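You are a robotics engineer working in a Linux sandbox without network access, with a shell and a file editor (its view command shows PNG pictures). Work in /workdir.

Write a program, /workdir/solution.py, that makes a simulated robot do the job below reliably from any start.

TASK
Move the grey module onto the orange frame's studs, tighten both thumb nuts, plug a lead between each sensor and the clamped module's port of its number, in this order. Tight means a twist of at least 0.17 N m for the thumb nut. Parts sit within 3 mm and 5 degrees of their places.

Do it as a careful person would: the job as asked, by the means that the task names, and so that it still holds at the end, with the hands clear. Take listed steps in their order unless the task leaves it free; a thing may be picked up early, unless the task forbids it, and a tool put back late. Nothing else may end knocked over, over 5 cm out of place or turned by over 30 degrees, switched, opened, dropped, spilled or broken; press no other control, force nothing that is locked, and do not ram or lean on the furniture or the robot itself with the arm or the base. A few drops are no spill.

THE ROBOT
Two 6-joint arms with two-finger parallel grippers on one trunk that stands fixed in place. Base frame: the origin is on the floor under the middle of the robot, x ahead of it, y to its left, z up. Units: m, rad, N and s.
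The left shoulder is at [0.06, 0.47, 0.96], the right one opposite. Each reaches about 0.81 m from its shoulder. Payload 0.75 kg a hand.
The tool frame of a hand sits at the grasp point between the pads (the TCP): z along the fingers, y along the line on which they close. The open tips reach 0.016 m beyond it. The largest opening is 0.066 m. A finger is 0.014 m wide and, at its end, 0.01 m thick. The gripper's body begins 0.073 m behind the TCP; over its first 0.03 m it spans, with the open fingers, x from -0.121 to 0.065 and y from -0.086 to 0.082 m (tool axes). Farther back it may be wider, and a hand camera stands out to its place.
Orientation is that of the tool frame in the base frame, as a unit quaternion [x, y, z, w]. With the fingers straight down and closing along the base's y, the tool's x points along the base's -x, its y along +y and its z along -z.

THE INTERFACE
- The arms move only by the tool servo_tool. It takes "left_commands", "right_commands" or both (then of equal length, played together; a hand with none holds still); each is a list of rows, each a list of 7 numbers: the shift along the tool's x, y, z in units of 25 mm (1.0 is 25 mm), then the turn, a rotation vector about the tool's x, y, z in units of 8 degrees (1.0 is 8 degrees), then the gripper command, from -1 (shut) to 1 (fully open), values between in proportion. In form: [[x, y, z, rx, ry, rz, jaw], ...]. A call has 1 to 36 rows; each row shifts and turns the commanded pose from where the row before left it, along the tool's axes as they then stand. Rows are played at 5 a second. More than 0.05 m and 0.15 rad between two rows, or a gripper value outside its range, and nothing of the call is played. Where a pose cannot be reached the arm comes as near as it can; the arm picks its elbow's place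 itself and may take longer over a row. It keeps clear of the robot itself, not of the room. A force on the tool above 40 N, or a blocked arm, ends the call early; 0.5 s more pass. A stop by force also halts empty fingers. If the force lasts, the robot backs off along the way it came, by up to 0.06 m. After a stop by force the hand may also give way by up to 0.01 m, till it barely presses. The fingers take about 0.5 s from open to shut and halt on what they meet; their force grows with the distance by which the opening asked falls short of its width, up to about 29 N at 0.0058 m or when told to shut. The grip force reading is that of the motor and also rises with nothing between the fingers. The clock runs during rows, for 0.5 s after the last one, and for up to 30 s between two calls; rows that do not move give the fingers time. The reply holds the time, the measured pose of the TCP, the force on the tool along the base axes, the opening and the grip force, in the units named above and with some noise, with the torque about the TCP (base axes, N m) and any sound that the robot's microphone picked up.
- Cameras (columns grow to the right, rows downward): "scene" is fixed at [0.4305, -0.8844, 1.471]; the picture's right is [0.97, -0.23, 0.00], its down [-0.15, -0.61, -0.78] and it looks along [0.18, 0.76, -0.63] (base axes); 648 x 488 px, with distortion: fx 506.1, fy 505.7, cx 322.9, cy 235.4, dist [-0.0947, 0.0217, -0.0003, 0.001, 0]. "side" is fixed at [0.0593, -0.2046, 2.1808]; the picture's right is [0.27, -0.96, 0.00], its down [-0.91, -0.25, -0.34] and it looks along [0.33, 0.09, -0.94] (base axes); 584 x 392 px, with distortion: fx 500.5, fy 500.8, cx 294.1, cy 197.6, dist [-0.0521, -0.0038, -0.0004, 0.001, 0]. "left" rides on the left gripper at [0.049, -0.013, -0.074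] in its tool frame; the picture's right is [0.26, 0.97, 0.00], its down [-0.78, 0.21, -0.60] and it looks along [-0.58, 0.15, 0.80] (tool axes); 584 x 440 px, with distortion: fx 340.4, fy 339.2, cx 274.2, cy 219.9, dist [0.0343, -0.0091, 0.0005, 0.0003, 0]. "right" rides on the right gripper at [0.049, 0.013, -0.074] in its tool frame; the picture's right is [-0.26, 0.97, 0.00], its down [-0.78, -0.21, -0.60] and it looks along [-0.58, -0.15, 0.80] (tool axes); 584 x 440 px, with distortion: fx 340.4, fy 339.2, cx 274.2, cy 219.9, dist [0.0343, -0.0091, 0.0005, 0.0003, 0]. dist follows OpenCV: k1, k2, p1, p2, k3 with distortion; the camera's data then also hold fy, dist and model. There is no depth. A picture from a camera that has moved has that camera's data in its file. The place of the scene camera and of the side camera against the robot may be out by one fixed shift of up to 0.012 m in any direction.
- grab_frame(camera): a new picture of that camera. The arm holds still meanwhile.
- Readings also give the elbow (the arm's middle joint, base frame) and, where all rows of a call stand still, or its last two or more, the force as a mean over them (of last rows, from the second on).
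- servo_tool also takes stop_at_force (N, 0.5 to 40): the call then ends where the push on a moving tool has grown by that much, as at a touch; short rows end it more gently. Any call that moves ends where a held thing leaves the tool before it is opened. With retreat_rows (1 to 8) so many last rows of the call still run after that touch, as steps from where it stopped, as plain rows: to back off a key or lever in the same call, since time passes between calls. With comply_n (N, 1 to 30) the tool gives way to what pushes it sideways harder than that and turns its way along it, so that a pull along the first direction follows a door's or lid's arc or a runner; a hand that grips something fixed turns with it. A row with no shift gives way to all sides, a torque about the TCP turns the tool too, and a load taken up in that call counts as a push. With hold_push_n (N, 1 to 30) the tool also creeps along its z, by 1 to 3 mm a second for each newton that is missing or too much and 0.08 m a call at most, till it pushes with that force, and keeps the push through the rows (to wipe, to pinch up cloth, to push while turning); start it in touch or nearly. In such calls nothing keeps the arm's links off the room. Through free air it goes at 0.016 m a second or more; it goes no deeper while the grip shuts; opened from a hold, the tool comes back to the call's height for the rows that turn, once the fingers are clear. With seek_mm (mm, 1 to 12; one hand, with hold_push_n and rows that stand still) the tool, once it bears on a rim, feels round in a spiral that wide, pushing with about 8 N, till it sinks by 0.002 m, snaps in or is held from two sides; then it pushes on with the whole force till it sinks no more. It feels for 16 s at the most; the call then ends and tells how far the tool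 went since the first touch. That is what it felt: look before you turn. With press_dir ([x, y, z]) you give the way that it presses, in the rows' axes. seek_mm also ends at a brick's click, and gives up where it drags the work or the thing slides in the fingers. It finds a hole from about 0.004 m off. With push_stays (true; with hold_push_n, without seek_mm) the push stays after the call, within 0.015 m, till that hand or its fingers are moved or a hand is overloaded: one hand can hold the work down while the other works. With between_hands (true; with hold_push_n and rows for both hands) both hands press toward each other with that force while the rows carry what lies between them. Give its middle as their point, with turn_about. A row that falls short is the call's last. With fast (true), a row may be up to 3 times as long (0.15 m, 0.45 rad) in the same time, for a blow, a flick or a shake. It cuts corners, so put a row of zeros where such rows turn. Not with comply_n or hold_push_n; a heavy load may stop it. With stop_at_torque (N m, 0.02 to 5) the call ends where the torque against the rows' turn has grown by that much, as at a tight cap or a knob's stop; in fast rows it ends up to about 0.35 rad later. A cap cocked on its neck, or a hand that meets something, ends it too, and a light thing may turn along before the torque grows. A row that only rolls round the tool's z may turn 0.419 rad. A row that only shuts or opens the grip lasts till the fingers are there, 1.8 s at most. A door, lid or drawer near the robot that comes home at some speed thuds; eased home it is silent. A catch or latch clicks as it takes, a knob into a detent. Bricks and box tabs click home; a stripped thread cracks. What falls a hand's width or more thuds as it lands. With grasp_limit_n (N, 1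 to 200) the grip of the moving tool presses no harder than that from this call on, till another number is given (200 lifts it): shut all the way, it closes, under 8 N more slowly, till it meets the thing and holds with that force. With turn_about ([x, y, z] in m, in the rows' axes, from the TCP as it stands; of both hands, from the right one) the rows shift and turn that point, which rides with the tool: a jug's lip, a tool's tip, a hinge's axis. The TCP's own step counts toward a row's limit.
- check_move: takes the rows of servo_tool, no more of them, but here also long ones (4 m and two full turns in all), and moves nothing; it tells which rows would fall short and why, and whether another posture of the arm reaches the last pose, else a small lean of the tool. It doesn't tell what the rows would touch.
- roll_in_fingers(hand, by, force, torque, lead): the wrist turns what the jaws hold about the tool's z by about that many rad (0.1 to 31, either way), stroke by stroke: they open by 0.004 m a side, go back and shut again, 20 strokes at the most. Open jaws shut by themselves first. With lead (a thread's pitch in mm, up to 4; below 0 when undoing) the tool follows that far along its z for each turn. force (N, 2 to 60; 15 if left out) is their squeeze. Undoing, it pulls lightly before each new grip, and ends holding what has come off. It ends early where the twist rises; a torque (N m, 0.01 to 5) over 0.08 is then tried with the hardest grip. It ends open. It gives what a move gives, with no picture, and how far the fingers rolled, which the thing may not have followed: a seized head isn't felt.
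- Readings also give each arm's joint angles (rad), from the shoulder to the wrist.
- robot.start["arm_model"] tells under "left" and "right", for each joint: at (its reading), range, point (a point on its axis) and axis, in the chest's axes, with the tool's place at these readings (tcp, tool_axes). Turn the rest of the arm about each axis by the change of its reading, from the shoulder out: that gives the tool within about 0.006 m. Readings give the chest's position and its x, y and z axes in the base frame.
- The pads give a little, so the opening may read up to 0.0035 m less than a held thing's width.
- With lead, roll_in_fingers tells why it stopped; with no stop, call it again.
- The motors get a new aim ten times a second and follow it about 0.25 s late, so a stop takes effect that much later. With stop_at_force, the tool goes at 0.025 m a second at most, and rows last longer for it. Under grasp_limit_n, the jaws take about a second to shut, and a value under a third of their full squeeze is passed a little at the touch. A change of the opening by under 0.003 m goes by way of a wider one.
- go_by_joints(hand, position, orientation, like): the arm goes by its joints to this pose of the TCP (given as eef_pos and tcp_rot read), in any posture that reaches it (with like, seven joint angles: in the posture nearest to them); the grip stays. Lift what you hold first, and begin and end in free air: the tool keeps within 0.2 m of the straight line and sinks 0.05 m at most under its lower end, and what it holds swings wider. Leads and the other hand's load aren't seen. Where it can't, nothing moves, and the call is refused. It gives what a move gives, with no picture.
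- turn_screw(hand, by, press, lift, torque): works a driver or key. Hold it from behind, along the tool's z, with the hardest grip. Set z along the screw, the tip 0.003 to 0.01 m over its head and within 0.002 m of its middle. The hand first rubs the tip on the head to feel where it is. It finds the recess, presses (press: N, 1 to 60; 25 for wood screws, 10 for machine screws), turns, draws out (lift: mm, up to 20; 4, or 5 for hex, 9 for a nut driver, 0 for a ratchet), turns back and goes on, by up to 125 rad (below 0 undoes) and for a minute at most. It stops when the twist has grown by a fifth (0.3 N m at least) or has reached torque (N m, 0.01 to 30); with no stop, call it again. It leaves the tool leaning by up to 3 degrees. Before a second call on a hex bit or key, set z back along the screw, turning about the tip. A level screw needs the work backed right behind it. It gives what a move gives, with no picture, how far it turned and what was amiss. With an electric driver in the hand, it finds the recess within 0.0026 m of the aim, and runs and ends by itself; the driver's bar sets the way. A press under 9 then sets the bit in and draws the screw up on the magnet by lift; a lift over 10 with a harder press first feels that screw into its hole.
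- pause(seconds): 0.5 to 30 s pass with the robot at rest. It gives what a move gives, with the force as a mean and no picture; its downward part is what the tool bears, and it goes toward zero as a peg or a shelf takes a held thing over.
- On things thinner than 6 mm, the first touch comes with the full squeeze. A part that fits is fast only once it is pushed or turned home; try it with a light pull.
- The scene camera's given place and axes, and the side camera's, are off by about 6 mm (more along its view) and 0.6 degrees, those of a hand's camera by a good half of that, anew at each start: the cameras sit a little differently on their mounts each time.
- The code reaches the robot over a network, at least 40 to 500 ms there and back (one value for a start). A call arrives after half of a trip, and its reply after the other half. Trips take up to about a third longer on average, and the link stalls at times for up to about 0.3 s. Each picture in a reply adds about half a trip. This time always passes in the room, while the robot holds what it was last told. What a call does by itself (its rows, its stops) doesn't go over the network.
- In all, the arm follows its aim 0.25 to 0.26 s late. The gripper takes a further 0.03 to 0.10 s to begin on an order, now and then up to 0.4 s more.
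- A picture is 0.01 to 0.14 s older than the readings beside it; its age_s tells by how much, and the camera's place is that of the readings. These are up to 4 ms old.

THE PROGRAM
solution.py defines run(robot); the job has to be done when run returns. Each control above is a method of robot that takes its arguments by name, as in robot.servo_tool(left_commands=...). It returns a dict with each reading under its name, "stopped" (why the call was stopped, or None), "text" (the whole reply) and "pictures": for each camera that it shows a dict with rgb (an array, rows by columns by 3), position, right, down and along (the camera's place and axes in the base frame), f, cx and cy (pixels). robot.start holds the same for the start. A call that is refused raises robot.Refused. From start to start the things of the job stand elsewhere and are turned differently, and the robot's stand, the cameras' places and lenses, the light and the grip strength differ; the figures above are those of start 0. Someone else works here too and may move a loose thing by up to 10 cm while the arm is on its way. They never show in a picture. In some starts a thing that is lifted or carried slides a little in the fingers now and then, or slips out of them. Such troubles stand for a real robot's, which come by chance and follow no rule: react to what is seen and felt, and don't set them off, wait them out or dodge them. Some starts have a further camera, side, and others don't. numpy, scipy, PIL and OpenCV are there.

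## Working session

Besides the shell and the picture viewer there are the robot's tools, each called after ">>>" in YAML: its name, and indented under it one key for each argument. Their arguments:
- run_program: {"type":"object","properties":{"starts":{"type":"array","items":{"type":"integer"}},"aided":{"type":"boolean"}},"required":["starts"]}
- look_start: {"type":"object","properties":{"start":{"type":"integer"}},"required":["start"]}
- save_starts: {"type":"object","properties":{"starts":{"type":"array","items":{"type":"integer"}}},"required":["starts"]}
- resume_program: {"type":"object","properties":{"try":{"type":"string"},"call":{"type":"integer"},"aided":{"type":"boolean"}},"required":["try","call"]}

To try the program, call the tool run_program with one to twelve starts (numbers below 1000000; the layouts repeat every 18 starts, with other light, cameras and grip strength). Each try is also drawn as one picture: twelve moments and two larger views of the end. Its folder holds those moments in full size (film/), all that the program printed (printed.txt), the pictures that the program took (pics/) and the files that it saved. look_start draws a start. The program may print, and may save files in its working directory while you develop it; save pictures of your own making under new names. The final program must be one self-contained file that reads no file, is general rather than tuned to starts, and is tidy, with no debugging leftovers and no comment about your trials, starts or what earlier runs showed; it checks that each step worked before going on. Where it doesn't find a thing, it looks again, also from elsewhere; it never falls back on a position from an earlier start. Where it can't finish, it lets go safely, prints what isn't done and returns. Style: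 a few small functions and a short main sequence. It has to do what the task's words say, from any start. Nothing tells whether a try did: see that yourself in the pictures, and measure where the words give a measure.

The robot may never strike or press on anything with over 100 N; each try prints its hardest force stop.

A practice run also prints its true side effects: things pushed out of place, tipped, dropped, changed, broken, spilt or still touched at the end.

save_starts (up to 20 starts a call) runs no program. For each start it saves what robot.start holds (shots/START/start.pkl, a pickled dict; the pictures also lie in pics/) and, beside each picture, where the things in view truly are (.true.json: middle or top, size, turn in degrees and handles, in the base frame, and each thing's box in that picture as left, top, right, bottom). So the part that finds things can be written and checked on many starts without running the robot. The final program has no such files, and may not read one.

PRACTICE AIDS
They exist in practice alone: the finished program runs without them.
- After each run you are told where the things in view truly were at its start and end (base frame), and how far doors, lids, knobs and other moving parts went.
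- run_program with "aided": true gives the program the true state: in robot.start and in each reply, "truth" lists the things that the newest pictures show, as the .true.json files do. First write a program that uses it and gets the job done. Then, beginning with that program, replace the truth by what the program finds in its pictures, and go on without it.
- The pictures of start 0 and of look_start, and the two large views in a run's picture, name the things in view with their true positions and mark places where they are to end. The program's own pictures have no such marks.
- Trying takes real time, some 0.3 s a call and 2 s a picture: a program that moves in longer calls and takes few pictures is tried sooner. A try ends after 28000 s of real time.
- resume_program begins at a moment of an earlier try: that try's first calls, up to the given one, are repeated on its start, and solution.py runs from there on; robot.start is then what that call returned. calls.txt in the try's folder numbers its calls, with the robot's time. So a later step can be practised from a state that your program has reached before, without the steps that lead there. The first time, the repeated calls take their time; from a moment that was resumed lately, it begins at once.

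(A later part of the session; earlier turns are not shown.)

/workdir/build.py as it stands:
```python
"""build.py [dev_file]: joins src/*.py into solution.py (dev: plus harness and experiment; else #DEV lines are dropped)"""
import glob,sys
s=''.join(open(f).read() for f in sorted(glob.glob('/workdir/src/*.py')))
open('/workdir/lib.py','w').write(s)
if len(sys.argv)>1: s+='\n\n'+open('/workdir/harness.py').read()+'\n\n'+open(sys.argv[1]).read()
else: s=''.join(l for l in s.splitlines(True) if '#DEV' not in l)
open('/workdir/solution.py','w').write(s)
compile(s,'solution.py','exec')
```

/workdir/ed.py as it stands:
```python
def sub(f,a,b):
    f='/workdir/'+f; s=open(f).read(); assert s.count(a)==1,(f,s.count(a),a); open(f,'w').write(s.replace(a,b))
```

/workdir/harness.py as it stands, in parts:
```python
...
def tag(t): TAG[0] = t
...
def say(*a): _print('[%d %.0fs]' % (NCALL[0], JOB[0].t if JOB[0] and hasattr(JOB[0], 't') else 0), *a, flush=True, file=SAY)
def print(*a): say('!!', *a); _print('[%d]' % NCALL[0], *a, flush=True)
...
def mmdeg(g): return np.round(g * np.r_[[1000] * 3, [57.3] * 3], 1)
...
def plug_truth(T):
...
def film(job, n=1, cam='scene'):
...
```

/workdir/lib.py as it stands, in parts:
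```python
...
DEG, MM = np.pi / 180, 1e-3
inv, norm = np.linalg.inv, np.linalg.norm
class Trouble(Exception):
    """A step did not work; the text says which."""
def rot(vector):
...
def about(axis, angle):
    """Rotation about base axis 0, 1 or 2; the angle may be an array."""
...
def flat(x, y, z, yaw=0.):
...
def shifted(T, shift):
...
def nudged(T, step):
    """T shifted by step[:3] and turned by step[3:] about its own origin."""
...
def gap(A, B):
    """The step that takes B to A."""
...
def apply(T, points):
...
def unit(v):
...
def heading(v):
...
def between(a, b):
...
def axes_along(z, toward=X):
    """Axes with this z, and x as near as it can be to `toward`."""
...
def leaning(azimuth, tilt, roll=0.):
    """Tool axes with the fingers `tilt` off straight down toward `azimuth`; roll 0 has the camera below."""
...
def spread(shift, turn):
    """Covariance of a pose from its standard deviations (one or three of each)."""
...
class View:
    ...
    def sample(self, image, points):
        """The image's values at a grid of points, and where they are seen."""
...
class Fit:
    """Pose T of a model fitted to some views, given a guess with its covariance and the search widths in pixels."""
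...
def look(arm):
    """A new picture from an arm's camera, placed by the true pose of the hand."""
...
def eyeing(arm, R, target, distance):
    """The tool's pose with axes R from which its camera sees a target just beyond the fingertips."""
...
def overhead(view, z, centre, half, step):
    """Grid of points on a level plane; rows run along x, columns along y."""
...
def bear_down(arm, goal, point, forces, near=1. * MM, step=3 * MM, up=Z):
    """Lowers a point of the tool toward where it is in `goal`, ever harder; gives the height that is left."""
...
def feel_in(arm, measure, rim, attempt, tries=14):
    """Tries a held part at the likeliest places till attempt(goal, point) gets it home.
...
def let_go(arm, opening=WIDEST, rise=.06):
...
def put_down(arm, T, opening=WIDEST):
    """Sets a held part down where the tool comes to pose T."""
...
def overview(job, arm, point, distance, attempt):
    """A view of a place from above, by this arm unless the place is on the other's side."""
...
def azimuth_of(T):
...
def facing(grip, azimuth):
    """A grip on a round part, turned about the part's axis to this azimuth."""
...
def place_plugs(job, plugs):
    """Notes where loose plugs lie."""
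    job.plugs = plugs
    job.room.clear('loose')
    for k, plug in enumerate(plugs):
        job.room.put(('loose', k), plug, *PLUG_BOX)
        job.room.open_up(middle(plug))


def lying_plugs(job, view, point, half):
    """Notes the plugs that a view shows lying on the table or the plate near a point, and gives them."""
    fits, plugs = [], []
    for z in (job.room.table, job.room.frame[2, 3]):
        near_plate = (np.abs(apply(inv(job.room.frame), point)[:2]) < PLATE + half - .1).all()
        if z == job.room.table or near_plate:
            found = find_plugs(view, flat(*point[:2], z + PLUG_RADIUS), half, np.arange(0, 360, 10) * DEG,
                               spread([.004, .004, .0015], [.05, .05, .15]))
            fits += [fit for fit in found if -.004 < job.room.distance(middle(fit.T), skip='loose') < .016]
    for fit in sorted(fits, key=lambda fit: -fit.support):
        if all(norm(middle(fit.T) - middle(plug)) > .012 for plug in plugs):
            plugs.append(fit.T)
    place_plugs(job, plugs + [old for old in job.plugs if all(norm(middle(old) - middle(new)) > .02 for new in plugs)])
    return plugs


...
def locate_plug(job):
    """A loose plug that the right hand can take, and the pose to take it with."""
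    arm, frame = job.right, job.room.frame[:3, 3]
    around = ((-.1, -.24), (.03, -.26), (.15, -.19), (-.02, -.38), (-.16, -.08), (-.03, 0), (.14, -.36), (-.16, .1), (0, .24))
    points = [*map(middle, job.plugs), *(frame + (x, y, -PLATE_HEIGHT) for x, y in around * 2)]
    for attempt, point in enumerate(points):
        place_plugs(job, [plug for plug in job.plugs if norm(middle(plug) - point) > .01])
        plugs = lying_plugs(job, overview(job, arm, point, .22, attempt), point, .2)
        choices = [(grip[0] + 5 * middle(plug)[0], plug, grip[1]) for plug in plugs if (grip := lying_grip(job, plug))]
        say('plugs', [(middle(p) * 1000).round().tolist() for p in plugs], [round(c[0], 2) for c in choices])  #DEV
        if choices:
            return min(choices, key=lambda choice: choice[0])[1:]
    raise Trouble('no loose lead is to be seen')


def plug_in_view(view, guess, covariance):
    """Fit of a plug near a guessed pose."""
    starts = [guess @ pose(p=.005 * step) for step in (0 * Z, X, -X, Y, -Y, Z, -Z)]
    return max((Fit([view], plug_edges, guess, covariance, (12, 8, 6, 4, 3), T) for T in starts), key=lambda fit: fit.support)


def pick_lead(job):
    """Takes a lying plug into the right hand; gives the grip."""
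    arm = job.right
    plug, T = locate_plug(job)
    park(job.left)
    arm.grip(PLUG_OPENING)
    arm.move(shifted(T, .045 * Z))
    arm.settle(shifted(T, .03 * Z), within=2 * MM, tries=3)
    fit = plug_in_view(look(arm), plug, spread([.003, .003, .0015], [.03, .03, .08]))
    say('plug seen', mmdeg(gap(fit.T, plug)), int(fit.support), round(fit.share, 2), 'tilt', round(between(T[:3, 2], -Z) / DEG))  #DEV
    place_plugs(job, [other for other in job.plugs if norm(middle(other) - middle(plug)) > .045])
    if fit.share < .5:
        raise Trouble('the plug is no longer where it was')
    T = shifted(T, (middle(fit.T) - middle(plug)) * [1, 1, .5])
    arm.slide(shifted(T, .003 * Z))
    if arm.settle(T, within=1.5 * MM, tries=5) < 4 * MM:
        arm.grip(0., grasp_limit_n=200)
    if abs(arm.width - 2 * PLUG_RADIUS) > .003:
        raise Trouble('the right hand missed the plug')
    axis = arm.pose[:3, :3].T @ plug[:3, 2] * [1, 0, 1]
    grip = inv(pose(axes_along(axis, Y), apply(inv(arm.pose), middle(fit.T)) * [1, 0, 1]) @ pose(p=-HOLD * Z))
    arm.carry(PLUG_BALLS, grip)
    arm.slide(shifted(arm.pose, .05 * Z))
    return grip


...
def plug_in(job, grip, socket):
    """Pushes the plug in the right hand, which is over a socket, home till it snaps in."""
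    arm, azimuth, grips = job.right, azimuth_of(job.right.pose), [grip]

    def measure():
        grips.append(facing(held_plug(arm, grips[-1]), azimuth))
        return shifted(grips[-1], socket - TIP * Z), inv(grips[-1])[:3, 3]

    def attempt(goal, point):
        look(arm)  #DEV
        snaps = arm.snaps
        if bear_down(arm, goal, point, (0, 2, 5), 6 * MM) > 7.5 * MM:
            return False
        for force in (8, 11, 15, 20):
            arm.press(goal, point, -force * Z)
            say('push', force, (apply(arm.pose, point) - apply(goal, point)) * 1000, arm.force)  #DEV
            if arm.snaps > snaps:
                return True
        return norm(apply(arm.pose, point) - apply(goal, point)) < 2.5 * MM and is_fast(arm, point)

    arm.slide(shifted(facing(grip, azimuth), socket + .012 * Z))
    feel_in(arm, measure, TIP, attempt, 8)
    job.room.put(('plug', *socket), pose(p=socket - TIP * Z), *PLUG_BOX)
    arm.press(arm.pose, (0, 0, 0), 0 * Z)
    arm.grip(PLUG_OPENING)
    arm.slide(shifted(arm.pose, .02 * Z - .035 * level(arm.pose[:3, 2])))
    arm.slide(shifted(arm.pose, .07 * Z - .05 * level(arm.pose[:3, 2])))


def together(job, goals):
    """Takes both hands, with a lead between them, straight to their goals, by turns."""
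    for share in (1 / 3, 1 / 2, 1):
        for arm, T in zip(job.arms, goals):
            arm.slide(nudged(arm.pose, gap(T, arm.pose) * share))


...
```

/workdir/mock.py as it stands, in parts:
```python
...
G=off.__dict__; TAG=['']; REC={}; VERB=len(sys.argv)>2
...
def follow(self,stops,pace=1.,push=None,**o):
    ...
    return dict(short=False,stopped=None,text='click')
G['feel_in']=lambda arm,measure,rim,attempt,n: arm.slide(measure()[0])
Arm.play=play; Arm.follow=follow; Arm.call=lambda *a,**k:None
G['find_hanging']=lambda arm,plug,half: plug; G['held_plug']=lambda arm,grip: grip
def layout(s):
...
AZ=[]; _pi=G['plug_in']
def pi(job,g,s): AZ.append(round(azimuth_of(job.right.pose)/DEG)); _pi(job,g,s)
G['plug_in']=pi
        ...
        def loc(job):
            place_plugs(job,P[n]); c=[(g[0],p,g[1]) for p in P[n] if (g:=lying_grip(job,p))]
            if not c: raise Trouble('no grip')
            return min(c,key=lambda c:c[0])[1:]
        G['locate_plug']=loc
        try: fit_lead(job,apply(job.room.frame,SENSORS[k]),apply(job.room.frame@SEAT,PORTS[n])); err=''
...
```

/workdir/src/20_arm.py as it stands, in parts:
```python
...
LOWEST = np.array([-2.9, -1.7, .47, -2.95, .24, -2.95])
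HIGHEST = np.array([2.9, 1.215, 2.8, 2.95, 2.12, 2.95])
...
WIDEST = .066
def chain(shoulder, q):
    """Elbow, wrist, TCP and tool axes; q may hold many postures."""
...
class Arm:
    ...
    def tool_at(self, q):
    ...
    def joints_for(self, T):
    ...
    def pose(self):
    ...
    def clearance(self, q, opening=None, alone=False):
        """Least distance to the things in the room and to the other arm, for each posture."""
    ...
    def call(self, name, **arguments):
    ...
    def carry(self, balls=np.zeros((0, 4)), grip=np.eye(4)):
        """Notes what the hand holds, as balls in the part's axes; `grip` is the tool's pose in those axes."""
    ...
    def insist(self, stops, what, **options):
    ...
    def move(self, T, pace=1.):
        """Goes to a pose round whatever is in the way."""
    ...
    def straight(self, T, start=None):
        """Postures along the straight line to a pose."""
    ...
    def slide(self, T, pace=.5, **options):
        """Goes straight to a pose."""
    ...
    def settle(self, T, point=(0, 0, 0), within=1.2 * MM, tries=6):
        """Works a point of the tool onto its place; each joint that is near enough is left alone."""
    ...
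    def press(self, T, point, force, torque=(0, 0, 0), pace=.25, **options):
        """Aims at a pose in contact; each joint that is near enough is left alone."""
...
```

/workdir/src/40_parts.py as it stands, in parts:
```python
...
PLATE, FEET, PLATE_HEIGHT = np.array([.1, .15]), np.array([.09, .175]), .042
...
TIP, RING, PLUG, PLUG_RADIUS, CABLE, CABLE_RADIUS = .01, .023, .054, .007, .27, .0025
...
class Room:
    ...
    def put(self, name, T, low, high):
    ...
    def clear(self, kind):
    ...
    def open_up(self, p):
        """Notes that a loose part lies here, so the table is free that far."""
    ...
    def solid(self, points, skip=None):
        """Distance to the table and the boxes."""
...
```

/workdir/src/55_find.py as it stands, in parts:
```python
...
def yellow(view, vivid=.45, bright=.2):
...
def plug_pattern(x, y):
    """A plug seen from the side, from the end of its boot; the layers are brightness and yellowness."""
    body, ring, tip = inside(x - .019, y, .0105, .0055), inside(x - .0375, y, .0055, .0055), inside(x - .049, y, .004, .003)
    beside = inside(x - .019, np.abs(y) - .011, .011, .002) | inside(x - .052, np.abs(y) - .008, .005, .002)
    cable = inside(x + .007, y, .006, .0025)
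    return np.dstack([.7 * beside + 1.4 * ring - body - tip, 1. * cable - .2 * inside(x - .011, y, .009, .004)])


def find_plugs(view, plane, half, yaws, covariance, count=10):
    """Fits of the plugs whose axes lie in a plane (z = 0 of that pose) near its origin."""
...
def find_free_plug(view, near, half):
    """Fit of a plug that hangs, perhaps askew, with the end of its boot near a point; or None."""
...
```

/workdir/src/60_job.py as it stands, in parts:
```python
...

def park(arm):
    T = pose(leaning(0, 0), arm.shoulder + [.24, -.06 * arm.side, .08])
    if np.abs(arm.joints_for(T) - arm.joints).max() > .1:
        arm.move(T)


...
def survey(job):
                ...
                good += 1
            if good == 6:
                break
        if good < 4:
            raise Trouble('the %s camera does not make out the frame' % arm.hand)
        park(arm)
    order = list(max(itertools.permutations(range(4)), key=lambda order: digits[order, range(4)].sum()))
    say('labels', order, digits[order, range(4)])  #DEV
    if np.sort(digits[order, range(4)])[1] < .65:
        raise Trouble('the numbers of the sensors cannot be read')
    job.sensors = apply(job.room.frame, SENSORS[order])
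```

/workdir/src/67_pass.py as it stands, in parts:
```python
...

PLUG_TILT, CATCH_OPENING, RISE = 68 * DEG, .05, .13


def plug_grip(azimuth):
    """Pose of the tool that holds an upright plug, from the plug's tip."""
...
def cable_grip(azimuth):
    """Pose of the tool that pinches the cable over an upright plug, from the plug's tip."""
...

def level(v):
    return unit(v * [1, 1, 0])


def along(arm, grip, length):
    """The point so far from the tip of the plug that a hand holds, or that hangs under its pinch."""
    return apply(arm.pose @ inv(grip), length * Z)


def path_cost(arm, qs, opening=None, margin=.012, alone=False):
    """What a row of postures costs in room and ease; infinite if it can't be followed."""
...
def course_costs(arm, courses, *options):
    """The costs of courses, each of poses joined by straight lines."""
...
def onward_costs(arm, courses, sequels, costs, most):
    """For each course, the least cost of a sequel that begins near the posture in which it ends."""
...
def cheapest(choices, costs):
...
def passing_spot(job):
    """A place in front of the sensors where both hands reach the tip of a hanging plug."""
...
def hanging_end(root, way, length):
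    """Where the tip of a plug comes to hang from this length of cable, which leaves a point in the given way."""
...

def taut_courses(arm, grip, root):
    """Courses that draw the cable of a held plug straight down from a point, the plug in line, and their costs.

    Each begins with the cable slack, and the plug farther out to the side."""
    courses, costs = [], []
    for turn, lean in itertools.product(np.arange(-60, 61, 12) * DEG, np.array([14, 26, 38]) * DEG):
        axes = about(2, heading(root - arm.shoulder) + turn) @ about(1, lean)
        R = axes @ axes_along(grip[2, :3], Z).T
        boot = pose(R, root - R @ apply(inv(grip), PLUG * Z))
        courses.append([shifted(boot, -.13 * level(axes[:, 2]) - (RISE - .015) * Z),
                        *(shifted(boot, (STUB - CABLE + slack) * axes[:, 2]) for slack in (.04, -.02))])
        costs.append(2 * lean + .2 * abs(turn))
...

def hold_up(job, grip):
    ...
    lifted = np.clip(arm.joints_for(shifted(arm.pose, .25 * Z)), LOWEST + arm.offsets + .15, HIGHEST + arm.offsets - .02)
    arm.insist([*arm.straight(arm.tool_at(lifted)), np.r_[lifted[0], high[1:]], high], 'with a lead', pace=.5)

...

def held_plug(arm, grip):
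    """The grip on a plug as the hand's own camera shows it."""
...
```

```bash
cd /workdir; sed -i 's/\[1\] < .65:/[1] < .75:/' src/60_job.py
cat > src/66_leads.py <<'E'


# ---------------------------------------------------------------- taking a lead from the table

PLUG_BALLS = np.array([(0, 0, .004, .004), (0, 0, .016, .0075), (0, 0, .03, .007), (0, 0, .042, .007)])
PLUG_BOX, PLUG_OPENING = ((-.0065, -.0065, 0), (.0065, .0065, .046)), .03
HOLD, STUB, DROOP = .033, .04, .035  # where the pads take a plug; cable left under a pinch; the cable's bending radius
CABLE_BALLS = np.array([[0, 0, PLUG + STUB, CABLE_RADIUS]])


def middle(plug):
    return apply(plug, HOLD * Z)


def level(v):
    return unit(v * [1, 1, 0])


def place_plugs(job, plugs):
    """Notes where loose plugs lie."""
    job.plugs = plugs
    job.room.clear('loose')
    for k, plug in enumerate(plugs):
        job.room.put(('loose', k), plug, *PLUG_BOX)
        job.room.open_up(middle(plug))


def lying_plugs(job, view, point, half):
    """Notes the plugs that a view shows lying on the table or the plate near a point, and gives them."""
    fits, plugs = [], []
    for z in (job.room.table, job.room.frame[2, 3]):
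        near_plate = (np.abs(apply(inv(job.room.frame), point)[:2]) < PLATE + half - .1).all()
        if z == job.room.table or near_plate:
            found = find_plugs(view, flat(*point[:2], z + PLUG_RADIUS), half, np.arange(0, 360, 10) * DEG,
                               spread([.004, .004, .0015], [.05, .05, .15]))
            fits += [fit for fit in found if -.004 < job.room.solid(middle(fit.T), skip='loose') < .016]
    for fit in sorted(fits, key=lambda fit: -fit.support):
        if all(norm(middle(fit.T) - middle(plug)) > .012 for plug in plugs):
            plugs.append(fit.T)
    place_plugs(job, plugs + [old for old in job.plugs if all(norm(middle(old) - middle(new)) > .02 for new in plugs)])
    return plugs


def trace_cable(view, plug):
    """Places along the cable of a lying plug, each given as the pose of a plug that would lie there."""
    cable, trail, sunk = cv2.GaussianBlur(yellow(view), (0, 0), 1.2), [], (PLUG_RADIUS - CABLE_RADIUS) * Z
    point, way = apply(plug, PLUG * Z) - sunk / 2, level(plug[:3, 2])
    for _ in range(24):
        ways = about(2, np.arange(-48, 49, 3) * DEG) @ way
        score = view.sample(cable, point + ways[:, None] * np.linspace(.004, .012, 5)[:, None])[0].mean(1)
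        if score.max() < .5:
            break
        way = unit((score ** 6 * (ways @ way) ** 2) @ ways)
        point = np.r_[(point + .01 * way)[:2], (middle(plug) - sunk)[2]]
        trail.append(pose(axes_along(way, Z), point + sunk - HOLD * way))
    return trail


def doubt(job, view, plug):
    """What speaks against a lying plug: cables across or beside it, and earlier tries at it."""
    around = apply(flat(*middle(plug), heading(plug[:3, 2])), overhead(view, -.003, (0, 0), (.012, .022), .001))
    return 12 * view.sample(yellow(view), around)[0].mean() + sum(norm(middle(plug) - p) < .015 for p in job.tried)


def lying_grip(job, plug):
    """The best (cost, pose) of the right hand to take a lying plug with; the cost is infinite if there is none."""
    arm, plugs, poses, costs = job.right, job.plugs, [], []
    for skew, way, tilt, roll in itertools.product((0, 15, -15, 30, -30, 42, -42), (0, 180), range(0, 56, 9), (0, 180)):
        R = leaning(heading(plug[:3, 2]) + (skew + way) * DEG, tilt * DEG, roll * DEG)
        reach = .0163 - (.0052 - .0049 * np.sin(tilt * DEG)) / np.cos(tilt * DEG)
        poses.append(pose(R, middle(plug) - R @ [.0027, 0, reach - .004 * np.sin(tilt * DEG)]))
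        costs.append(1.5 * (skew * DEG) ** 2 + .6 * (tilt * DEG) ** 2)
    place_plugs(job, [other for other in plugs if other is not plug])
    qs = np.array([[arm.joints_for(shifted(T, lift * Z)) for T in poses] for lift in (.004, .025, .05)])
    free = np.min([arm.clearance(q, PLUG_OPENING, True) for q in qs], 0)
    place_plugs(job, plugs)
    slack = arm.slack(qs).min(0)
    costs = costs + 4 * np.maximum(.25 - slack, 0) + 100 * np.maximum(.005 - free, 0)
    costs[(slack < .04) | (free < .002) | (np.abs(qs[0] - qs[2]).max(1) > .8)] = np.inf
    return costs.min(), poses[costs.argmin()]


def locate_lead(job):
    """A loose plug and the pose to take it with; where none can be taken, None and a pose to pinch a cable with."""
    arm, frame, pinches = job.right, job.room.frame[:3, 3], []
    around = ((-.1, -.24), (.03, -.28), (.15, -.19), (-.02, -.4), (-.16, -.08), (-.03, 0), (.14, -.36), (-.16, .1), (0, .24))
    points = [*map(middle, job.plugs), *(frame + (x, y, -PLATE_HEIGHT) for x, y in around * 2)]
    arm.grip(WIDEST)
    for attempt, point in enumerate(points):
        place_plugs(job, [plug for plug in job.plugs if norm(middle(plug) - point) > .01])
        view = overview(job, arm, point, .22, attempt)
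        plugs = lying_plugs(job, view, point, .2)
        choices = [(cost + 5 * middle(plug)[0] + doubt(job, view, plug), plug, T)
                   for plug in plugs for cost, T in [lying_grip(job, plug)] if cost < np.inf]
        say('plugs', [(middle(p) * 1000).round().tolist() for p in plugs], [round(c[0], 2) for c in choices])  #DEV
        if choices:
            return min(choices, key=lambda choice: choice[0])[1:]
        for plug in plugs:
            for k, spot in enumerate(trace_cable(view, plug)[3::2]):
                job.room.open_up(middle(spot))
                cost, T = lying_grip(job, spot)
                pinches += [(cost + .05 * k + doubt(job, view, spot), T)] * int(cost < np.inf)
        if pinches and len(points) - attempt < 2 * len(around) - 1:
            return None, min(pinches, key=lambda pinch: pinch[0])[1]
    raise Trouble('no loose lead is to be seen')


def lay_down(job, arm):
    """Lays the lead that a hand holds out on a free part of the table, where the right hand gets at it."""
    frame = job.room.frame[:3, 3]
    start, end = (frame + (x, y, -PLATE_HEIGHT) for x, y in (((-.03, -.22), (-.03, -.42)) if arm is job.right else ((-.15, -.12), (-.15, .08))))
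    axes = [leaning(heading(end - arm.shoulder) + turn * DEG, tilt * DEG, roll * DEG)
            for turn, tilt, roll in itertools.product((0, 40), (15, 35), (0, 90, -90, 180))]
    courses = [[pose(R, start + .34 * Z), pose(R, start + .2 * Z), pose(R, end + .035 * Z)] for R in axes]
    travel = [.2 * np.abs(arm.joints_for(course[0]) - arm.joints).sum() for course in courses]
    course = cheapest(courses, course_costs(arm, courses) + travel)
    arm.insist([*lifted(arm, job.room.table + .34), arm.joints_for(course[0])], 'with a lead', pace=.5)
    for T in course[1:]:
        arm.slide(T)
    let_go(arm, PLUG_OPENING)
    place_plugs(job, [])


def lifted(arm, height):
    """Postures that take a hand straight up to a height, as nearly as its joints allow."""
    q = arm.joints_for(shifted(arm.pose, max(height - arm.pose[2, 3], 0) * Z))
    return arm.straight(arm.tool_at(np.clip(q, LOWEST + arm.offsets + .15, HIGHEST + arm.offsets - .02)))


def shift_lead(job, T):
    """Pinches a lying cable at pose T of the right hand and lays its lead out anew."""
    arm = job.right
    arm.slide(shifted(T, .003 * Z))
    bear_down(arm, shifted(T, -.006 * Z), np.zeros(3), (0, 1))
    arm.grip(0., grasp_limit_n=200)
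    say('pinched', arm.width, (arm.pose - T)[:3, 3] * 1000)  #DEV
    arm.press(arm.pose, (0, 0, 0), 0 * Z)
    if not .0012 < arm.width < .007:
        raise Trouble('the right hand missed the cable')
    lay_down(job, arm)


def plug_in_view(view, guess, covariance):
    """Fit of a plug near a guessed pose."""
    starts = [guess @ pose(p=.005 * step) for step in (0 * Z, X, -X, Y, -Y, Z, -Z)]
    return max((Fit([view], plug_edges, guess, covariance, (12, 8, 6, 4, 3), T) for T in starts), key=lambda fit: fit.support)


def pick_lead(job):
    """Takes a lying plug into the right hand; a lead that lies badly for that is first laid out anew."""
    arm = job.right
    for _ in range(4):
        plug, T = locate_lead(job)
        job.tried.append(apply(T, .011 * Z))
        park(job.left)
        arm.grip(PLUG_OPENING)
        arm.move(shifted(T, .045 * Z))
        arm.settle(shifted(T, .03 * Z), within=2 * MM, tries=3)
        if plug is not None:
            return pick_plug(job, plug, T)
        shift_lead(job, T)
    raise Trouble('no plug comes to lie where the right hand can take it')


def pick_plug(job, plug, T):
    """The right hand, which is over pose T, takes up a lying plug."""
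    arm = job.right
    fit = plug_in_view(look(arm), plug, spread([.003, .003, .0015], [.03, .03, .08]))
    say('plug seen', mmdeg(gap(fit.T, plug)), int(fit.support), round(fit.share, 2), 'tilt', round(between(T[:3, 2], -Z) / DEG))  #DEV
    place_plugs(job, [other for other in job.plugs if norm(middle(other) - middle(plug)) > .045])
    if fit.share < .5:
        raise Trouble('the plug is no longer where it was')
    T = shifted(T, (middle(fit.T) - middle(plug)) * [1, 1, .5])
    arm.slide(shifted(T, .003 * Z))
    if arm.settle(T, within=1.5 * MM, tries=5) < 4 * MM:
        arm.grip(0., grasp_limit_n=200)
    if abs(arm.width - 2 * PLUG_RADIUS) > .003:
        raise Trouble('the right hand missed the plug')
    axis = arm.pose[:3, :3].T @ plug[:3, 2] * [1, 0, 1]
    arm.carry(PLUG_BALLS, inv(pose(axes_along(axis, Y), apply(inv(arm.pose), middle(fit.T)) * [1, 0, 1]) @ pose(p=-HOLD * Z)))
    arm.slide(shifted(arm.pose, .05 * Z))
E
cat > /tmp/ed3.py <<'E'
from ed import sub
f='src/67_pass.py'
sub(f,'''def level(v):
    return unit(v * [1, 1, 0])


def along(arm, grip, length):
    """The point so far from the tip of the plug that a hand holds, or that hangs under its pinch."""
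    return apply(arm.pose @ inv(grip), length * Z)
''','''def along(arm, length):
    """The point so far from the tip of the plug that a hand holds, or that hangs under its pinch."""
    return apply(arm.pose @ inv(arm.hold), length * Z)
''')
s=open('/workdir/'+f).read()
s=s[:s.index('def taut_courses')]+'''def taut_courses(arm, root):
    """Courses that draw the cable of a held plug straight down from a point, the plug in line, and their costs.

    Each begins with the cable slack, and the plug farther out to the side."""
    courses, costs = [], []
    for turn, lean in itertools.product(np.arange(-60, 61, 12) * DEG, np.array([14, 26, 38]) * DEG):
        axes = about(2, heading(root - arm.shoulder) + turn) @ about(1, lean)
        R = axes @ axes_along(arm.hold[2, :3], Z).T
        boot = pose(R, root - R @ apply(inv(arm.hold), PLUG * Z))
        courses.append([shifted(boot, -.125 * level(axes[:, 2]) - (RISE - .02) * Z),
                        *(shifted(boot, (STUB - CABLE + slack) * axes[:, 2]) for slack in (.055, -.02))])
        costs.append(2 * lean + .2 * abs(turn))
    return courses, course_costs(arm, courses, None, .02, True) + costs


def high_root(job):
    """Where the left hand pinches a lead that hangs from it to the passing spot."""
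    return passing_spot(job) + (PLUG + STUB + RISE) * Z


def hold_up(job):
    """Lifts a lead by the plug in the right hand till the other one hangs at the passing spot."""
    arm, tip, courses, costs = job.right, passing_spot(job), [], []
    for turn, tilt, roll in itertools.product((0, 20, -20, 40, -40), (60, 75), (0, 45, -45, 90, -90, 135, -135, 180)):
        R = leaning(heading(tip - arm.shoulder) + turn * DEG, tilt * DEG, roll * DEG)
        root, way = R @ apply(inv(arm.hold), PLUG * Z), R @ arm.hold[2, :3]
        high = pose(R, tip - hanging_end(root, way, CABLE))
        courses.append([high, shifted(high, -.06 * Z - .05 * level(R[:, 2]))])
        costs.append(2 * max(way[2], 0) - level(R[:, 2]) @ way + .005 * abs(turn))
    costs += course_costs(arm, courses) + onward_costs(arm, courses, *taut_courses(arm, high_root(job)), 1.5)
    high, up = arm.joints_for(cheapest(courses, costs)[0]), lifted(arm, job.room.table + .32)
    arm.insist([*up, np.r_[up[-1][0], high[1:]], high], 'with a lead', pace=.5)


def turn_down(job):
    """The right hand brings its plug down beside the left one, tip first; then the left one rises."""
    left, right = job.arms
    root = along(left, PLUG + STUB)
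    right.slide(shifted(right.pose, -.06 * Z - .05 * level(right.pose[:3, 2])))
    courses, costs = taut_courses(right, high_root(job))
    paths = [np.linspace(right.joints, right.joints_for(course[0]), 16) for course in courses]
    for k, qs in enumerate(paths):
        span = norm(chain(right.shoulder, qs)[2] - root, axis=1)
        costs[k] += path_cost(right, qs, None, .03) + 50 * max(span.max() - max(span[0], .18), 0)
    right.insist(cheapest(paths, costs)[-1:], 'with a lead', pace=.6)
    left.slide(shifted(left.pose, high_root(job) - root))


def let_hang(job):
    """The right hand draws the kinks out of the cable over its plug, and lets go; gives where the tip comes to hang."""
    left, right = job.arms
    root = along(left, PLUG + STUB)
    courses, costs = taut_courses(right, root)
    courses = [[right.pose, *course[1:]] for course in courses]
    _, slack, taut = cheapest(courses, costs + course_costs(right, courses) + [norm(gap(c[0], c[1])) for c in courses])
    way = unit(slack[:3, 3] - taut[:3, 3])
    right.slide(slack)
    bear_down(right, taut, apply(inv(right.hold), PLUG * Z), (2,), step=.007, up=way)
    length = norm(along(right, PLUG) - root)
    say('taut', round(length * 1000), 'lean', round(between(way, Z) / DEG), 'alpha', round(between(right.hold[2, :3], -Z) / DEG), right.hold[2, 0].round(1)); film(job)  #DEV
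    right.press(right.pose, (0, 0, 0), 0 * Z)
    right.grip(CATCH_OPENING)
    right.slide(shifted(right.pose, -.05 * right.pose[:3, 2]))
    return root - .025 * level(way) - (length + PLUG - .012) * Z


def find_hanging(arm, plug, half):
    """Pose of a plug that hangs near a guessed one, once it has stopped swinging; or None."""
    misses = 0
    for _ in range(8):
        view = look(arm)
        fit, before = find_free_plug(view, apply(plug, PLUG * Z), half), plug
        say('hanging', arm.hand, fit and (int(fit.support), round(fit.share, 2), (middle(fit.T) - middle(plug)) * 1000, fit.T[:3, 2], plug_truth(fit.T)))  #DEV
        plug, misses = (fit.T, misses) if fit else (plug, misses + 1)
        moved, sight = middle(plug) - middle(before), unit(middle(plug) - view.T[:3, 3])
        if fit and norm(moved - .5 * sight * (moved @ sight)) < max(.006, half / 6):
            return plug
        if misses == 2:
            break
        arm.call('pause', seconds=1.3)
    return None


def approach(arm, grip, tip):
    """Two poses from which to look at a hanging plug, and that of the grip on it."""
    return [eyeing(arm, grip[:3, :3], tip + .04 * Z, distance) for distance in (.19, .135)] + [shifted(grip, tip)]


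def sight_hanging(arm, course, tip):
    """Comes up to a hanging plug along a course laid out for its likely tip; gives its pose."""
    arm.grip(CATCH_OPENING)
    arm.room.put(('hanging',), pose(p=tip), (-.01, -.01, 0), (.01, .01, .12))
    try:
        arm.move(course[0])
    finally:
        arm.room.clear('hanging')
    for rise in (0, .07, -.045):
        higher = shifted(course[0], rise * Z)
        if rise and course_costs(arm, [[arm.pose, higher]])[0] < np.inf:
            arm.slide(higher)
        if (plug := find_hanging(arm, pose(p=tip + rise * Z), .06)) is not None:
            arm.slide(shifted(course[1], middle(plug) - tip - HOLD * Z))
            if (plug := find_hanging(arm, plug, .025)) is not None:
                return plug
    raise Trouble('the %s camera does not see the plug hang still' % arm.hand)


def catch(arm, course, tip, length):
    """Shuts a hand on a hanging lead, so far from its plug's tip; gives the grip."""
    plug = sight_hanging(arm, course, tip)
    point = apply(plug, min(length, PLUG) * Z) + max(length - PLUG, 0) * unit(plug[:3, 2] + Z)
    grip, across = shifted(course[2], -tip - length * Z), course[2][:3, 1]
    lean = across * (np.cross(Z, plug[:3, 2]) @ across) * (length < PLUG)
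    poses = [pose(rot(share * lean), point) @ grip for share in (1, .7, .4, 0)]
    courses = [[arm.pose, shifted(T, -.04 * level(T[:3, 2])), T] for T in poses]
    _, before, T = cheapest(courses, course_costs(arm, courses, CATCH_OPENING, .004) + 8 * norm(lean) * np.arange(4))
    arm.slide(before)
    arm.slide(T)
    arm.settle(T, within=2 * MM, tries=3)
    arm.grip(0., grasp_limit_n=200)
    say('caught', arm.hand, arm.width)  #DEV
    return inv(pose(axes_along(Z + np.cross(lean, Z)), point) @ pose(p=-length * Z)) @ arm.pose


def escort_spots(sensor):
    """Where the tip of the second plug dangles while the first goes into a sensor, and where it is then taken."""
    return sensor + (-.06, .1, .085), sensor + (-.11, .03, .085)


def pinch_cable(job, sensor):
    """The left hand takes the cable just over the plug that hangs at the passing spot."""
    arm, tip = job.left, passing_spot(job)
    grips = [cable_grip(heading(tip - arm.shoulder) + turn * DEG) for turn in range(-50, 51, 10)]
    courses = [approach(arm, G, tip) + [shifted(G, spot) for spot in (tip + RISE * Z, *escort_spots(sensor))] for G in grips]
    costs = [2 * between(level(G[:3, 2]), -Y) for G in grips]
    grip = catch(arm, cheapest(courses, course_costs(arm, courses, CATCH_OPENING, .012, True) + costs), tip, PLUG + STUB)
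    if not .0012 < arm.width < .007:
        raise Trouble('the left hand missed the cable')
    arm.carry(CABLE_BALLS, grip)


def take_hanging(job, tip, socket):
    """The right hand takes the plug that hangs from the left one, in a posture that suits the socket."""
    arm = job.right
    courses = [approach(arm, plug_grip(heading(tip - arm.shoulder) + turn * DEG), tip) for turn in range(-60, 61, 10)]
    costs = course_costs(arm, courses, CATCH_OPENING) + onward_costs(arm, courses, *ways_in(job, plug_grip(0), socket), 1)
    costs += [.3 * between(level(course[-1][:3, 2]), -level(job.left.pose[:3, 2])) for course in courses]
    own_plug(arm, catch(arm, cheapest(courses, costs), tip, HOLD))


def own_plug(arm, grip):
    """Checks that a hand has shut on a plug, and notes how it holds it."""
    if abs(arm.width - 2 * PLUG_RADIUS) > .003:
        raise Trouble('the right hand missed the plug')
    arm.carry(PLUG_BALLS, held_plug(arm, grip))


'''+s[s.index('def held_plug'):]
open('/workdir/'+f,'w').write(s)
E
PYTHONPATH=/workdir python3 /tmp/ed3.py
cat > src/68_plug.py <<'E'


# ---------------------------------------------------------------- plugging in


def is_plugged(job, socket):
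    return ('plug', *socket) in job.room.boxes


def ways_in(job, grip, socket, start=(), via=(), lift=.075):
    """Courses of the right hand that take a plug's tip from the start by some points into a socket, and their costs."""
    arm, home = job.right, socket - TIP * Z
    azimuths = heading(socket - arm.shoulder) + np.arange(-60, 61, 5) * DEG
    courses = [[*start, *(shifted(facing(grip, a), tip) for tip in (*via, home + lift * Z, home))] for a in azimuths]
    return courses, course_costs(arm, courses, PLUG_OPENING, .02, True) + .3 * np.abs(azimuths - azimuths.mean())


def sweep(arm, goal, point):
    """Wipes round a socket with the held plug's tip, to push aside a cable that lies there."""
    arm.press(arm.pose, point, 0 * Z)
    above = shifted(goal, (TIP + .002) * Z)
    arm.settle(above, point)
    arm.follow([arm.joints_for(shifted(above, .008 * way)) for way in about(2, np.arange(10) * np.pi / 4)[..., 0]], .3)


def withdraw(arm):
    """Opens a hand and takes it back and up, out of the work."""
    arm.press(arm.pose, (0, 0, 0), 0 * Z)
    arm.grip(max(arm.opening, PLUG_OPENING))
    for back, up in ((.04, .005), (.05, .05)):
        arm.follow(lifted(arm, 0, shifted(arm.pose, up * Z - back * arm.pose[:3, 2])), .5)


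def plug_in(job, socket):
    """Pushes the plug in the right hand, which is over a socket, home till it snaps in."""
    arm, azimuth, snaps = job.right, azimuth_of(job.right.pose), job.right.snaps

    def measure():
        arm.hold = facing(held_plug(arm, arm.hold), azimuth)
        return shifted(arm.hold, socket - TIP * Z), inv(arm.hold)[:3, 3]

    def attempt(goal, point):
        look(arm)  #DEV
        if bear_down(arm, goal, point, (0, 2, 5), 6 * MM) < 7.5 * MM:
            for force in (8, 11, 15, 19):
                if arm.snaps == snaps:
                    arm.press(goal, point, -force * Z)
                    say('push', force, (apply(arm.pose, point) - apply(goal, point)) * 1000, arm.force)  #DEV
            if arm.snaps == snaps:
                sweep(arm, goal, point)
        return arm.snaps > snaps

    try:
        arm.slide(shifted(facing(arm.hold, azimuth), socket + .012 * Z))
        feel_in(arm, measure, TIP, attempt, 8)
    finally:
        if arm.snaps > snaps:
            job.room.put(('plug', *socket), pose(p=socket - TIP * Z), *PLUG_BOX)
            withdraw(arm)


def unplug(job, socket):
    """Draws a plug out of its socket again with the right hand."""
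    arm, box = job.right, job.room.boxes.pop(('plug', *socket))
    try:
        T = cheapest(*ways_in(job, plug_grip(0), socket))[-1]
    finally:
        job.room.boxes['plug', *socket] = box
    arm.grip(PLUG_OPENING)
    arm.move(shifted(T, .06 * Z - .09 * T[:3, 2]))
    arm.slide(shifted(T, -.04 * T[:3, 2]))
    arm.slide(T)
    arm.settle(T)
    arm.grip(0., grasp_limit_n=200)
    T, grip = arm.pose, shifted(arm.pose, TIP * Z - socket)
    for force in (5, 9, 13, 18, 24):
        arm.press(shifted(T, .005 * Z), inv(grip)[:3, 3], force * Z)
        say('unplug', force, (arm.pose - T)[:3, 3] * 1000, arm.force, arm.width, plug_truth(arm.pose @ inv(grip)))  #DEV
        if (arm.pose - T)[2, 3] > TIP:
            del job.room.boxes['plug', *socket]
            return own_plug(arm, grip)
    raise Trouble('the plug does not come out')


def together(job, goals):
    """Takes both hands, with a lead between them, straight to their goals, by turns."""
    for share in (1 / 3, 1 / 2, 1):
        for arm, T in zip(job.arms, goals):
            arm.slide(nudged(arm.pose, gap(T, arm.pose) * share))


def stand_back(arm):
    """A hand lets go and leaves the work to the other one."""
    if not is_parked(arm):
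        withdraw(arm)
        park(arm)


def first_end(job, sensor):
    """Gets a lead to hang from the left hand, and plugs its lower end into a sensor."""
    left, right = job.arms
    if right.held:
        stand_back(left)
        hold_up(job)
        tag('pinch'); film(job)  #DEV
        pinch_cable(job, sensor)
        tag('swap')  #DEV
        turn_down(job)
        tip = let_hang(job)
    else:
        left.slide(shifted(left.pose, high_root(job) - along(left, PLUG + STUB)))
        tip = high_root(job) - (CABLE - .025) * Z
    tag('first')  #DEV
    take_hanging(job, tip, sensor)
    beside = shifted(left.pose, escort_spots(sensor)[0] - along(left, 0))
    together(job, [beside, cheapest(*ways_in(job, right.hold, sensor, [right.pose]))[1]])
    tag('sensor'); film(job)  #DEV
    plug_in(job, sensor)
    right.slide(shifted(right.pose, -.07 * Y))


def second_end(job, sensor, port):
    """Takes the hanging end of a lead to a port; it goes round the sensor, so that the cable stays clear of the hand."""
    left, right = job.arms
    if not right.held:
        left.slide(shifted(left.pose, escort_spots(sensor)[1] - along(left, 0)))
        tag('second'); film(job)  #DEV
        take_hanging(job, along(left, 0), port)
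    stand_back(left)
    tag('round')  #DEV
    high = shifted(right.pose, (sensor[2] + ORBIT[0][2] - along(right, 0)[2]) * Z)
    for T in cheapest(*ways_in(job, right.hold, port, [right.pose, high], sensor + ORBIT, ORBIT[0][2]))[1:-1]:
        right.slide(T)
        film(job)  #DEV
    tag('port')  #DEV
    plug_in(job, port)
    film(job)  #DEV


def fit_lead(job, sensor, port):
    """Plugs a lead in at both ends, going on from wherever it has got to."""
    if not is_plugged(job, port) and not any(arm.held for arm in job.arms):
        tag('pick')  #DEV
        unplug(job, sensor) if is_plugged(job, sensor) else pick_lead(job)
    if not is_plugged(job, sensor):
        first_end(job, sensor)
    if not is_plugged(job, port):
        second_end(job, sensor, port)


def regroup(job, setbacks):
    """Takes empty hands out of the way; after every third setback the lead is given up too."""
    for arm in job.arms[::-1]:
        if arm.held:
            arm.press(arm.pose, (0, 0, 0), 0 * Z)
            arm.follow(lifted(arm, job.room.frame[2, 3] + .12), .5)
        else:
            stand_back(arm)
    if setbacks % 3 == 0:
        holders = [arm for arm in job.arms if arm.held]
        if holders and sum(name[0] == 'plug' for name in job.room.boxes) % 2 == 0:
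            stand_back(holders[-1].other)
            lay_down(job, holders[-1])
        for arm in job.arms:
            stand_back(arm)
E
cat > /tmp/ed4.py <<'E'
from ed import sub
sub('src/67_pass.py',"PLUG_TILT, CATCH_OPENING, RISE = 68 * DEG, .05, .13\n","PLUG_TILT, CATCH_OPENING, RISE = 68 * DEG, .05, .13\nORBIT = np.array([[0, -.12, .14], [.085, -.085, .14]])\n")
sub('src/66_leads.py','''def lifted(arm, height):
    """Postures that take a hand straight up to a height, as nearly as its joints allow."""
    q = arm.joints_for(shifted(arm.pose, max(height - arm.pose[2, 3], 0) * Z))
    return arm.straight(arm.tool_at(np.clip(q, LOWEST + arm.offsets + .15, HIGHEST + arm.offsets - .02)))
''','''def toward(arm, shift):
    """Postures that take a hand straight on by a shift, as nearly as its joints allow."""
    q = arm.joints_for(shifted(arm.pose, shift))
    return arm.straight(arm.tool_at(np.clip(q, np.minimum(LOWEST + arm.offsets + .15, arm.joints), HIGHEST + arm.offsets - .02)))


def lifted(arm, height):
    return toward(arm, max(height - arm.pose[2, 3], 0) * Z)
''')
sub('src/68_plug.py',"lifted(arm, 0, shifted(arm.pose, up * Z - back * arm.pose[:3, 2]))","toward(arm, up * Z - back * arm.pose[:3, 2])")
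sub('src/68_plug.py',"job.room.boxes['plug', *socket] = box","job.room.boxes[('plug', *socket)] = box")
sub('src/68_plug.py',"del job.room.boxes['plug', *socket]","del job.room.boxes[('plug', *socket)]")
sub('src/60_job.py','''def park(arm):
    T = pose(leaning(0, 0), arm.shoulder + [.24, -.06 * arm.side, .08])
    if np.abs(arm.joints_for(T) - arm.joints).max() > .1:
        arm.move(T)
''','''def parking(arm):
    return pose(leaning(0, 0), arm.shoulder + [.24, -.06 * arm.side, .08])


def is_parked(arm):
    return np.abs(arm.joints_for(parking(arm)) - arm.joints).max() < .1


def park(arm):
    if not is_parked(arm):
        arm.move(parking(arm))
''')
E
PYTHONPATH=/workdir python3 /tmp/ed4.py
cat > src/90_main.py <<'E'


# ---------------------------------------------------------------- the main sequence


def free_hands(job, setbacks):
    """Puts back whatever the hands hold, and takes them out of the work."""
    for arm in job.arms:
        if arm.held:
            put_down(arm, arm.taken_at, min(arm.width + .02, WIDEST))
        elif not is_parked(arm):
            let_go(arm, np.clip(arm.width + .016, arm.opening, WIDEST), .05)


def persist(job, step, *arguments, recover=free_hands, tries=6):
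    """Does a step, and takes it up anew when it goes wrong; tells whether it is done."""
    for setbacks in range(1, tries + 1):
        try:
            step(job, *arguments)
            return True
        except (Trouble, job.robot.Refused) as trouble:
            print('%s: %s' % (step.__name__, trouble))
            film(job)  #DEV
        for _ in range(3):
            try:
                recover(job, setbacks)
                break
            except (Trouble, job.robot.Refused) as trouble:
                print('%s: %s' % (recover.__name__, trouble))
    return False
E
python3 build.py e14.py; python3 - <<'E'
import sys; sys.path.insert(0,'/workdir')
from ed import sub
f='mock.py'
sub(f,"""G['feel_in']=lambda arm,measure,rim,attempt,n: arm.slide(measure()[0])""","""def fi(arm,measure,rim,attempt,n): arm.slide(measure()[0]); arm.snaps+=1
G['feel_in']=fi""")
sub(f,"def pi(job,g,s): AZ.append(round(azimuth_of(job.right.pose)/DEG)); _pi(job,g,s)","def pi(job,s): AZ.append(round(azimuth_of(job.right.pose)/DEG)); _pi(job,s)")
sub(f,"""c=[(g[0],p,g[1]) for p in P[n] if (g:=lying_grip(job,p))]
            if not c: raise Trouble('no grip')""","""c=[(g[0],p,g[1]) for p in P[n] if (g:=lying_grip(job,p))[0]<np.inf]
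            if not c:
                print('   (no grip: staged)'); p=pose(axes_along(-Y,Z),job.room.frame[:3,3]+(-.03,-.24,-.035)); g=lying_grip(job,p); c=[(g[0],p,g[1])]""")
sub(f,"G['locate_plug']=loc","G['locate_lead']=loc")
sub(f,"G['find_hanging']=lambda arm,plug,half: plug;","G['find_hanging']=lambda arm,plug,half: plug; _G=G;")
E
(python3 mock.py '[0,1,2,3,4,5,6,7,8]' > /tmp/m1.txt 2>&1 &) ; python3 mock.py '[9,10,11,12,13,14,15,16,17]' > /tmp/m2.txt 2>&1; sleep 20; cat /tmp/m1.txt /tmp/m2.txt | cut -c1-200
```

```text
 0 1 [26, 61] sensor/r(0.28 -3 60) port/r(0.19 -3 99) 
 0 2 [61, 64] sensor/r(0.28 -3 99) port/r(0.29 -3 99) 
 0 3 [21, 72] sensor/r(0.34 -3 52) port/r(0.28 -3 99) 
 0 4 [60, 79] sensor/r(0.26 -3 99) port/r(0.25 -2 99) 
 1 1 [76, 61] sensor/r(0.26 -3 99) port/r(0.19 -3 99) 
 1 2 [61, 64] sensor/r(0.29 -3 99) port/r(0.27 -3 99) 
   (no grip: staged)
 1 3 [21, 72] sensor/r(0.34 -3 53) port/r(0.27 -3 99) 
 1 4 [60, 80] sensor/r(0.27 -3 99) port/r(0.24 -2 99) 
 2 1 [38, 29] sensor/r(0.15 -2 82) port/r(0.13 -3 99) 
 2 2 [66, 72] sensor/r(0.21 -3 99) port/r(0.20 -3 99) 
 2 3 [20, 75] pick/r(0.03 2 99) sensor/r(0.27 -3 51) port/r(0.25 -3 99) 
 2 4 [71, 83] sensor/r(0.31 -3 99) port/r(0.24 -2 99) 
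 3 1 [71, 60] sensor/r(0.27 -3 99) port/r(0.21 -3 99) 
 3 2 [70, 88] sensor/r(0.29 -3 99) port/r(0.29 -2 99) 
 3 3 [21, 85] pick/r(0.03 2 99) sensor/r(0.34 -3 52) port/r(0.35 -2 99) 
 3 4 [68, 88] sensor/r(0.25 -3 99) port/r(0.35 -2 99) 
 4 1 [35, 24] sensor/r(0.31 -3 76) port/r(0.30 -3 99) 
 4 2 [27, 93] sensor/r(0.30 -3 62) port/r(0.25 -2 99) 
 4 3 [21, 86] sensor/r(0.43 -3 53) port/r(0.36 -2 99) 
 4 4 [81, 84] sensor/r(0.30 -2 99) port/r(0.42 -2 99) 
 5 1 [42, 30] sensor/r(0.29 -2 87) port/r(0.22 -3 99) 
 5 2 [18, 93] sensor/r(0.25 -3 47) port/r(0.45 -2 99) 
 5 3 [23, 86] sensor/r(0.43 -3 55) port/r(0.53 -2 99) 
 5 4 [92, 83] sensor/r(0.25 -1 99) port/r(0.53 -2 99) 
 6 1 [71, 60] sensor/r(0.27 -3 99) port/r(0.21 -3 99) 
 6 2 [71, 93] sensor/r(0.28 -3 99) port/r(0.26 -2 99) 
 6 3 [22, 86] sensor/r(0.33 -3 53) port/r(0.36 -2 99) 
 6 4 [73, 83] sensor/r(0.30 -3 99) port/r(0.41 -2 99) 
 7 1 [35, 24] sensor/r(0.31 -3 76) port/r(0.31 -3 99) 
 7 2 [27, 92] sensor/r(0.29 -3 62) port/r(0.27 -2 99) 
 7 3 [21, 85] sensor/r(0.45 -3 52) port/r(0.38 -2 99) 
   (no grip: staged)
 7 4 [81, 83] sensor/r(0.29 -2 99) port/r(0.44 -2 99) 
 8 1 [36, 19] sensor/r(0.30 -3 77) port/r(0.33 -3 99) 
 8 2 [10, 92] sensor/r(0.24 -2 34) port/r(0.41 -1 99) 
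 8 3 [21, 84] sensor/r(0.33 -3 52) port/r(0.50 -2 99) 
 8 4 [83, 87] sensor/r(0.25 -2 99) port/r(0.51 -2 99) 
 9 1 [73, 64] sensor/r(0.17 -3 99) port/r(0.11 -3 99) 
 9 2 [65, 62] sensor/r(0.28 -3 99) port/r(0.19 -3 99) 
 9 3 [19, 65] pick/r(0.05 2 99) sensor/r(0.31 -3 49) port/r(0.25 -3 99) 
 9 4 [59, 63] sensor/r(0.24 -3 99) port/r(0.30 -3 99) 
10 1 [35, 24] sensor/r(0.31 -3 76) port/r(0.30 -3 99) 
10 2 [27, 93] sensor/r(0.30 -3 62) port/r(0.25 -2 99) 
10 3 [21, 86] sensor/r(0.43 -3 53) port/r(0.36 -2 99) 
10 4 [81, 84] sensor/r(0.30 -2 99) port/r(0.42 -2 99) 
11 1 [42, 32] sensor/r(0.19 -2 88) port/r(0.19 -3 99) 
11 2 [35, 76] sensor/r(0.31 -3 76) port/r(0.28 -3 99) 
11 3 [19, 84] sensor/r(0.28 -3 49) port/r(0.29 -2 99) 
11 4 [75, 87] sensor/r(0.25 -3 99) port/r(0.32 -2 99) 
12 1 [26, 16] sensor/r(0.29 -3 60) port/r(0.23 -3 99) 
12 2 [61, 64] sensor/r(0.28 -3 99) port/r(0.29 -3 99) 
12 3 [21, 77] sensor/r(0.34 -3 53) port/r(0.25 -3 99) 
12 4 [60, 85] sensor/r(0.26 -3 99) port/r(0.21 -2 99) 
13 1 [73, 59] sensor/r(0.16 -3 99) round/r(0.04 108 99) port/r(0.08 -3 99) 
13 2 [65, 62] sensor/r(0.27 -3 99) port/r(0.19 -3 99) 
13 3 [19, 65] sensor/r(0.30 -3 49) port/r(0.24 -3 99) 
13 4 [59, 63] sensor/r(0.25 -3 99) port/r(0.30 -3 99) 
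14 1 [38, 22] sensor/r(0.27 -2 81) port/r(0.32 -3 99) 
14 2 [18, 89] sensor/r(0.26 -3 48) port/r(0.38 -1 99) 
14 3 [24, 87] sensor/r(0.42 -3 57) port/r(0.44 -2 99) 
14 4 [82, 85] sensor/r(0.26 -2 99) port/r(0.48 -2 99) 
15 1 [42, 32] sensor/r(0.19 -2 88) port/r(0.19 -3 99) 
15 2 [35, 76] sensor/r(0.30 -3 77) port/r(0.29 -3 99) 
15 3 [19, 84] sensor/r(0.29 -3 49) port/r(0.30 -2 99) 
15 4 [76, 87] sensor/r(0.25 -3 99) port/r(0.33 -2 99) 
16 1 [37, 27] sensor/r(0.15 -2 80) port/r(0.13 -3 99) 
16 2 [69, 71] sensor/r(0.28 -3 99) port/r(0.19 -3 99) 
16 3 [23, 74] sensor/r(0.31 -3 57) port/r(0.24 -3 99) 
   (no grip: staged)
16 4 [69, 82] sensor/r(0.32 -3 99) port/r(0.23 -2 99) 
17 1 [71, 60] sensor/r(0.28 -3 99) port/r(0.21 -3 99) 
17 2 [70, 93] sensor/r(0.28 -3 99) port/r(0.26 -2 99) 
17 3 [21, 85] sensor/r(0.33 -3 52) port/r(0.37 -2 99) 
17 4 [73, 88] sensor/r(0.29 -3 99) port/r(0.37 -2 99) 
```

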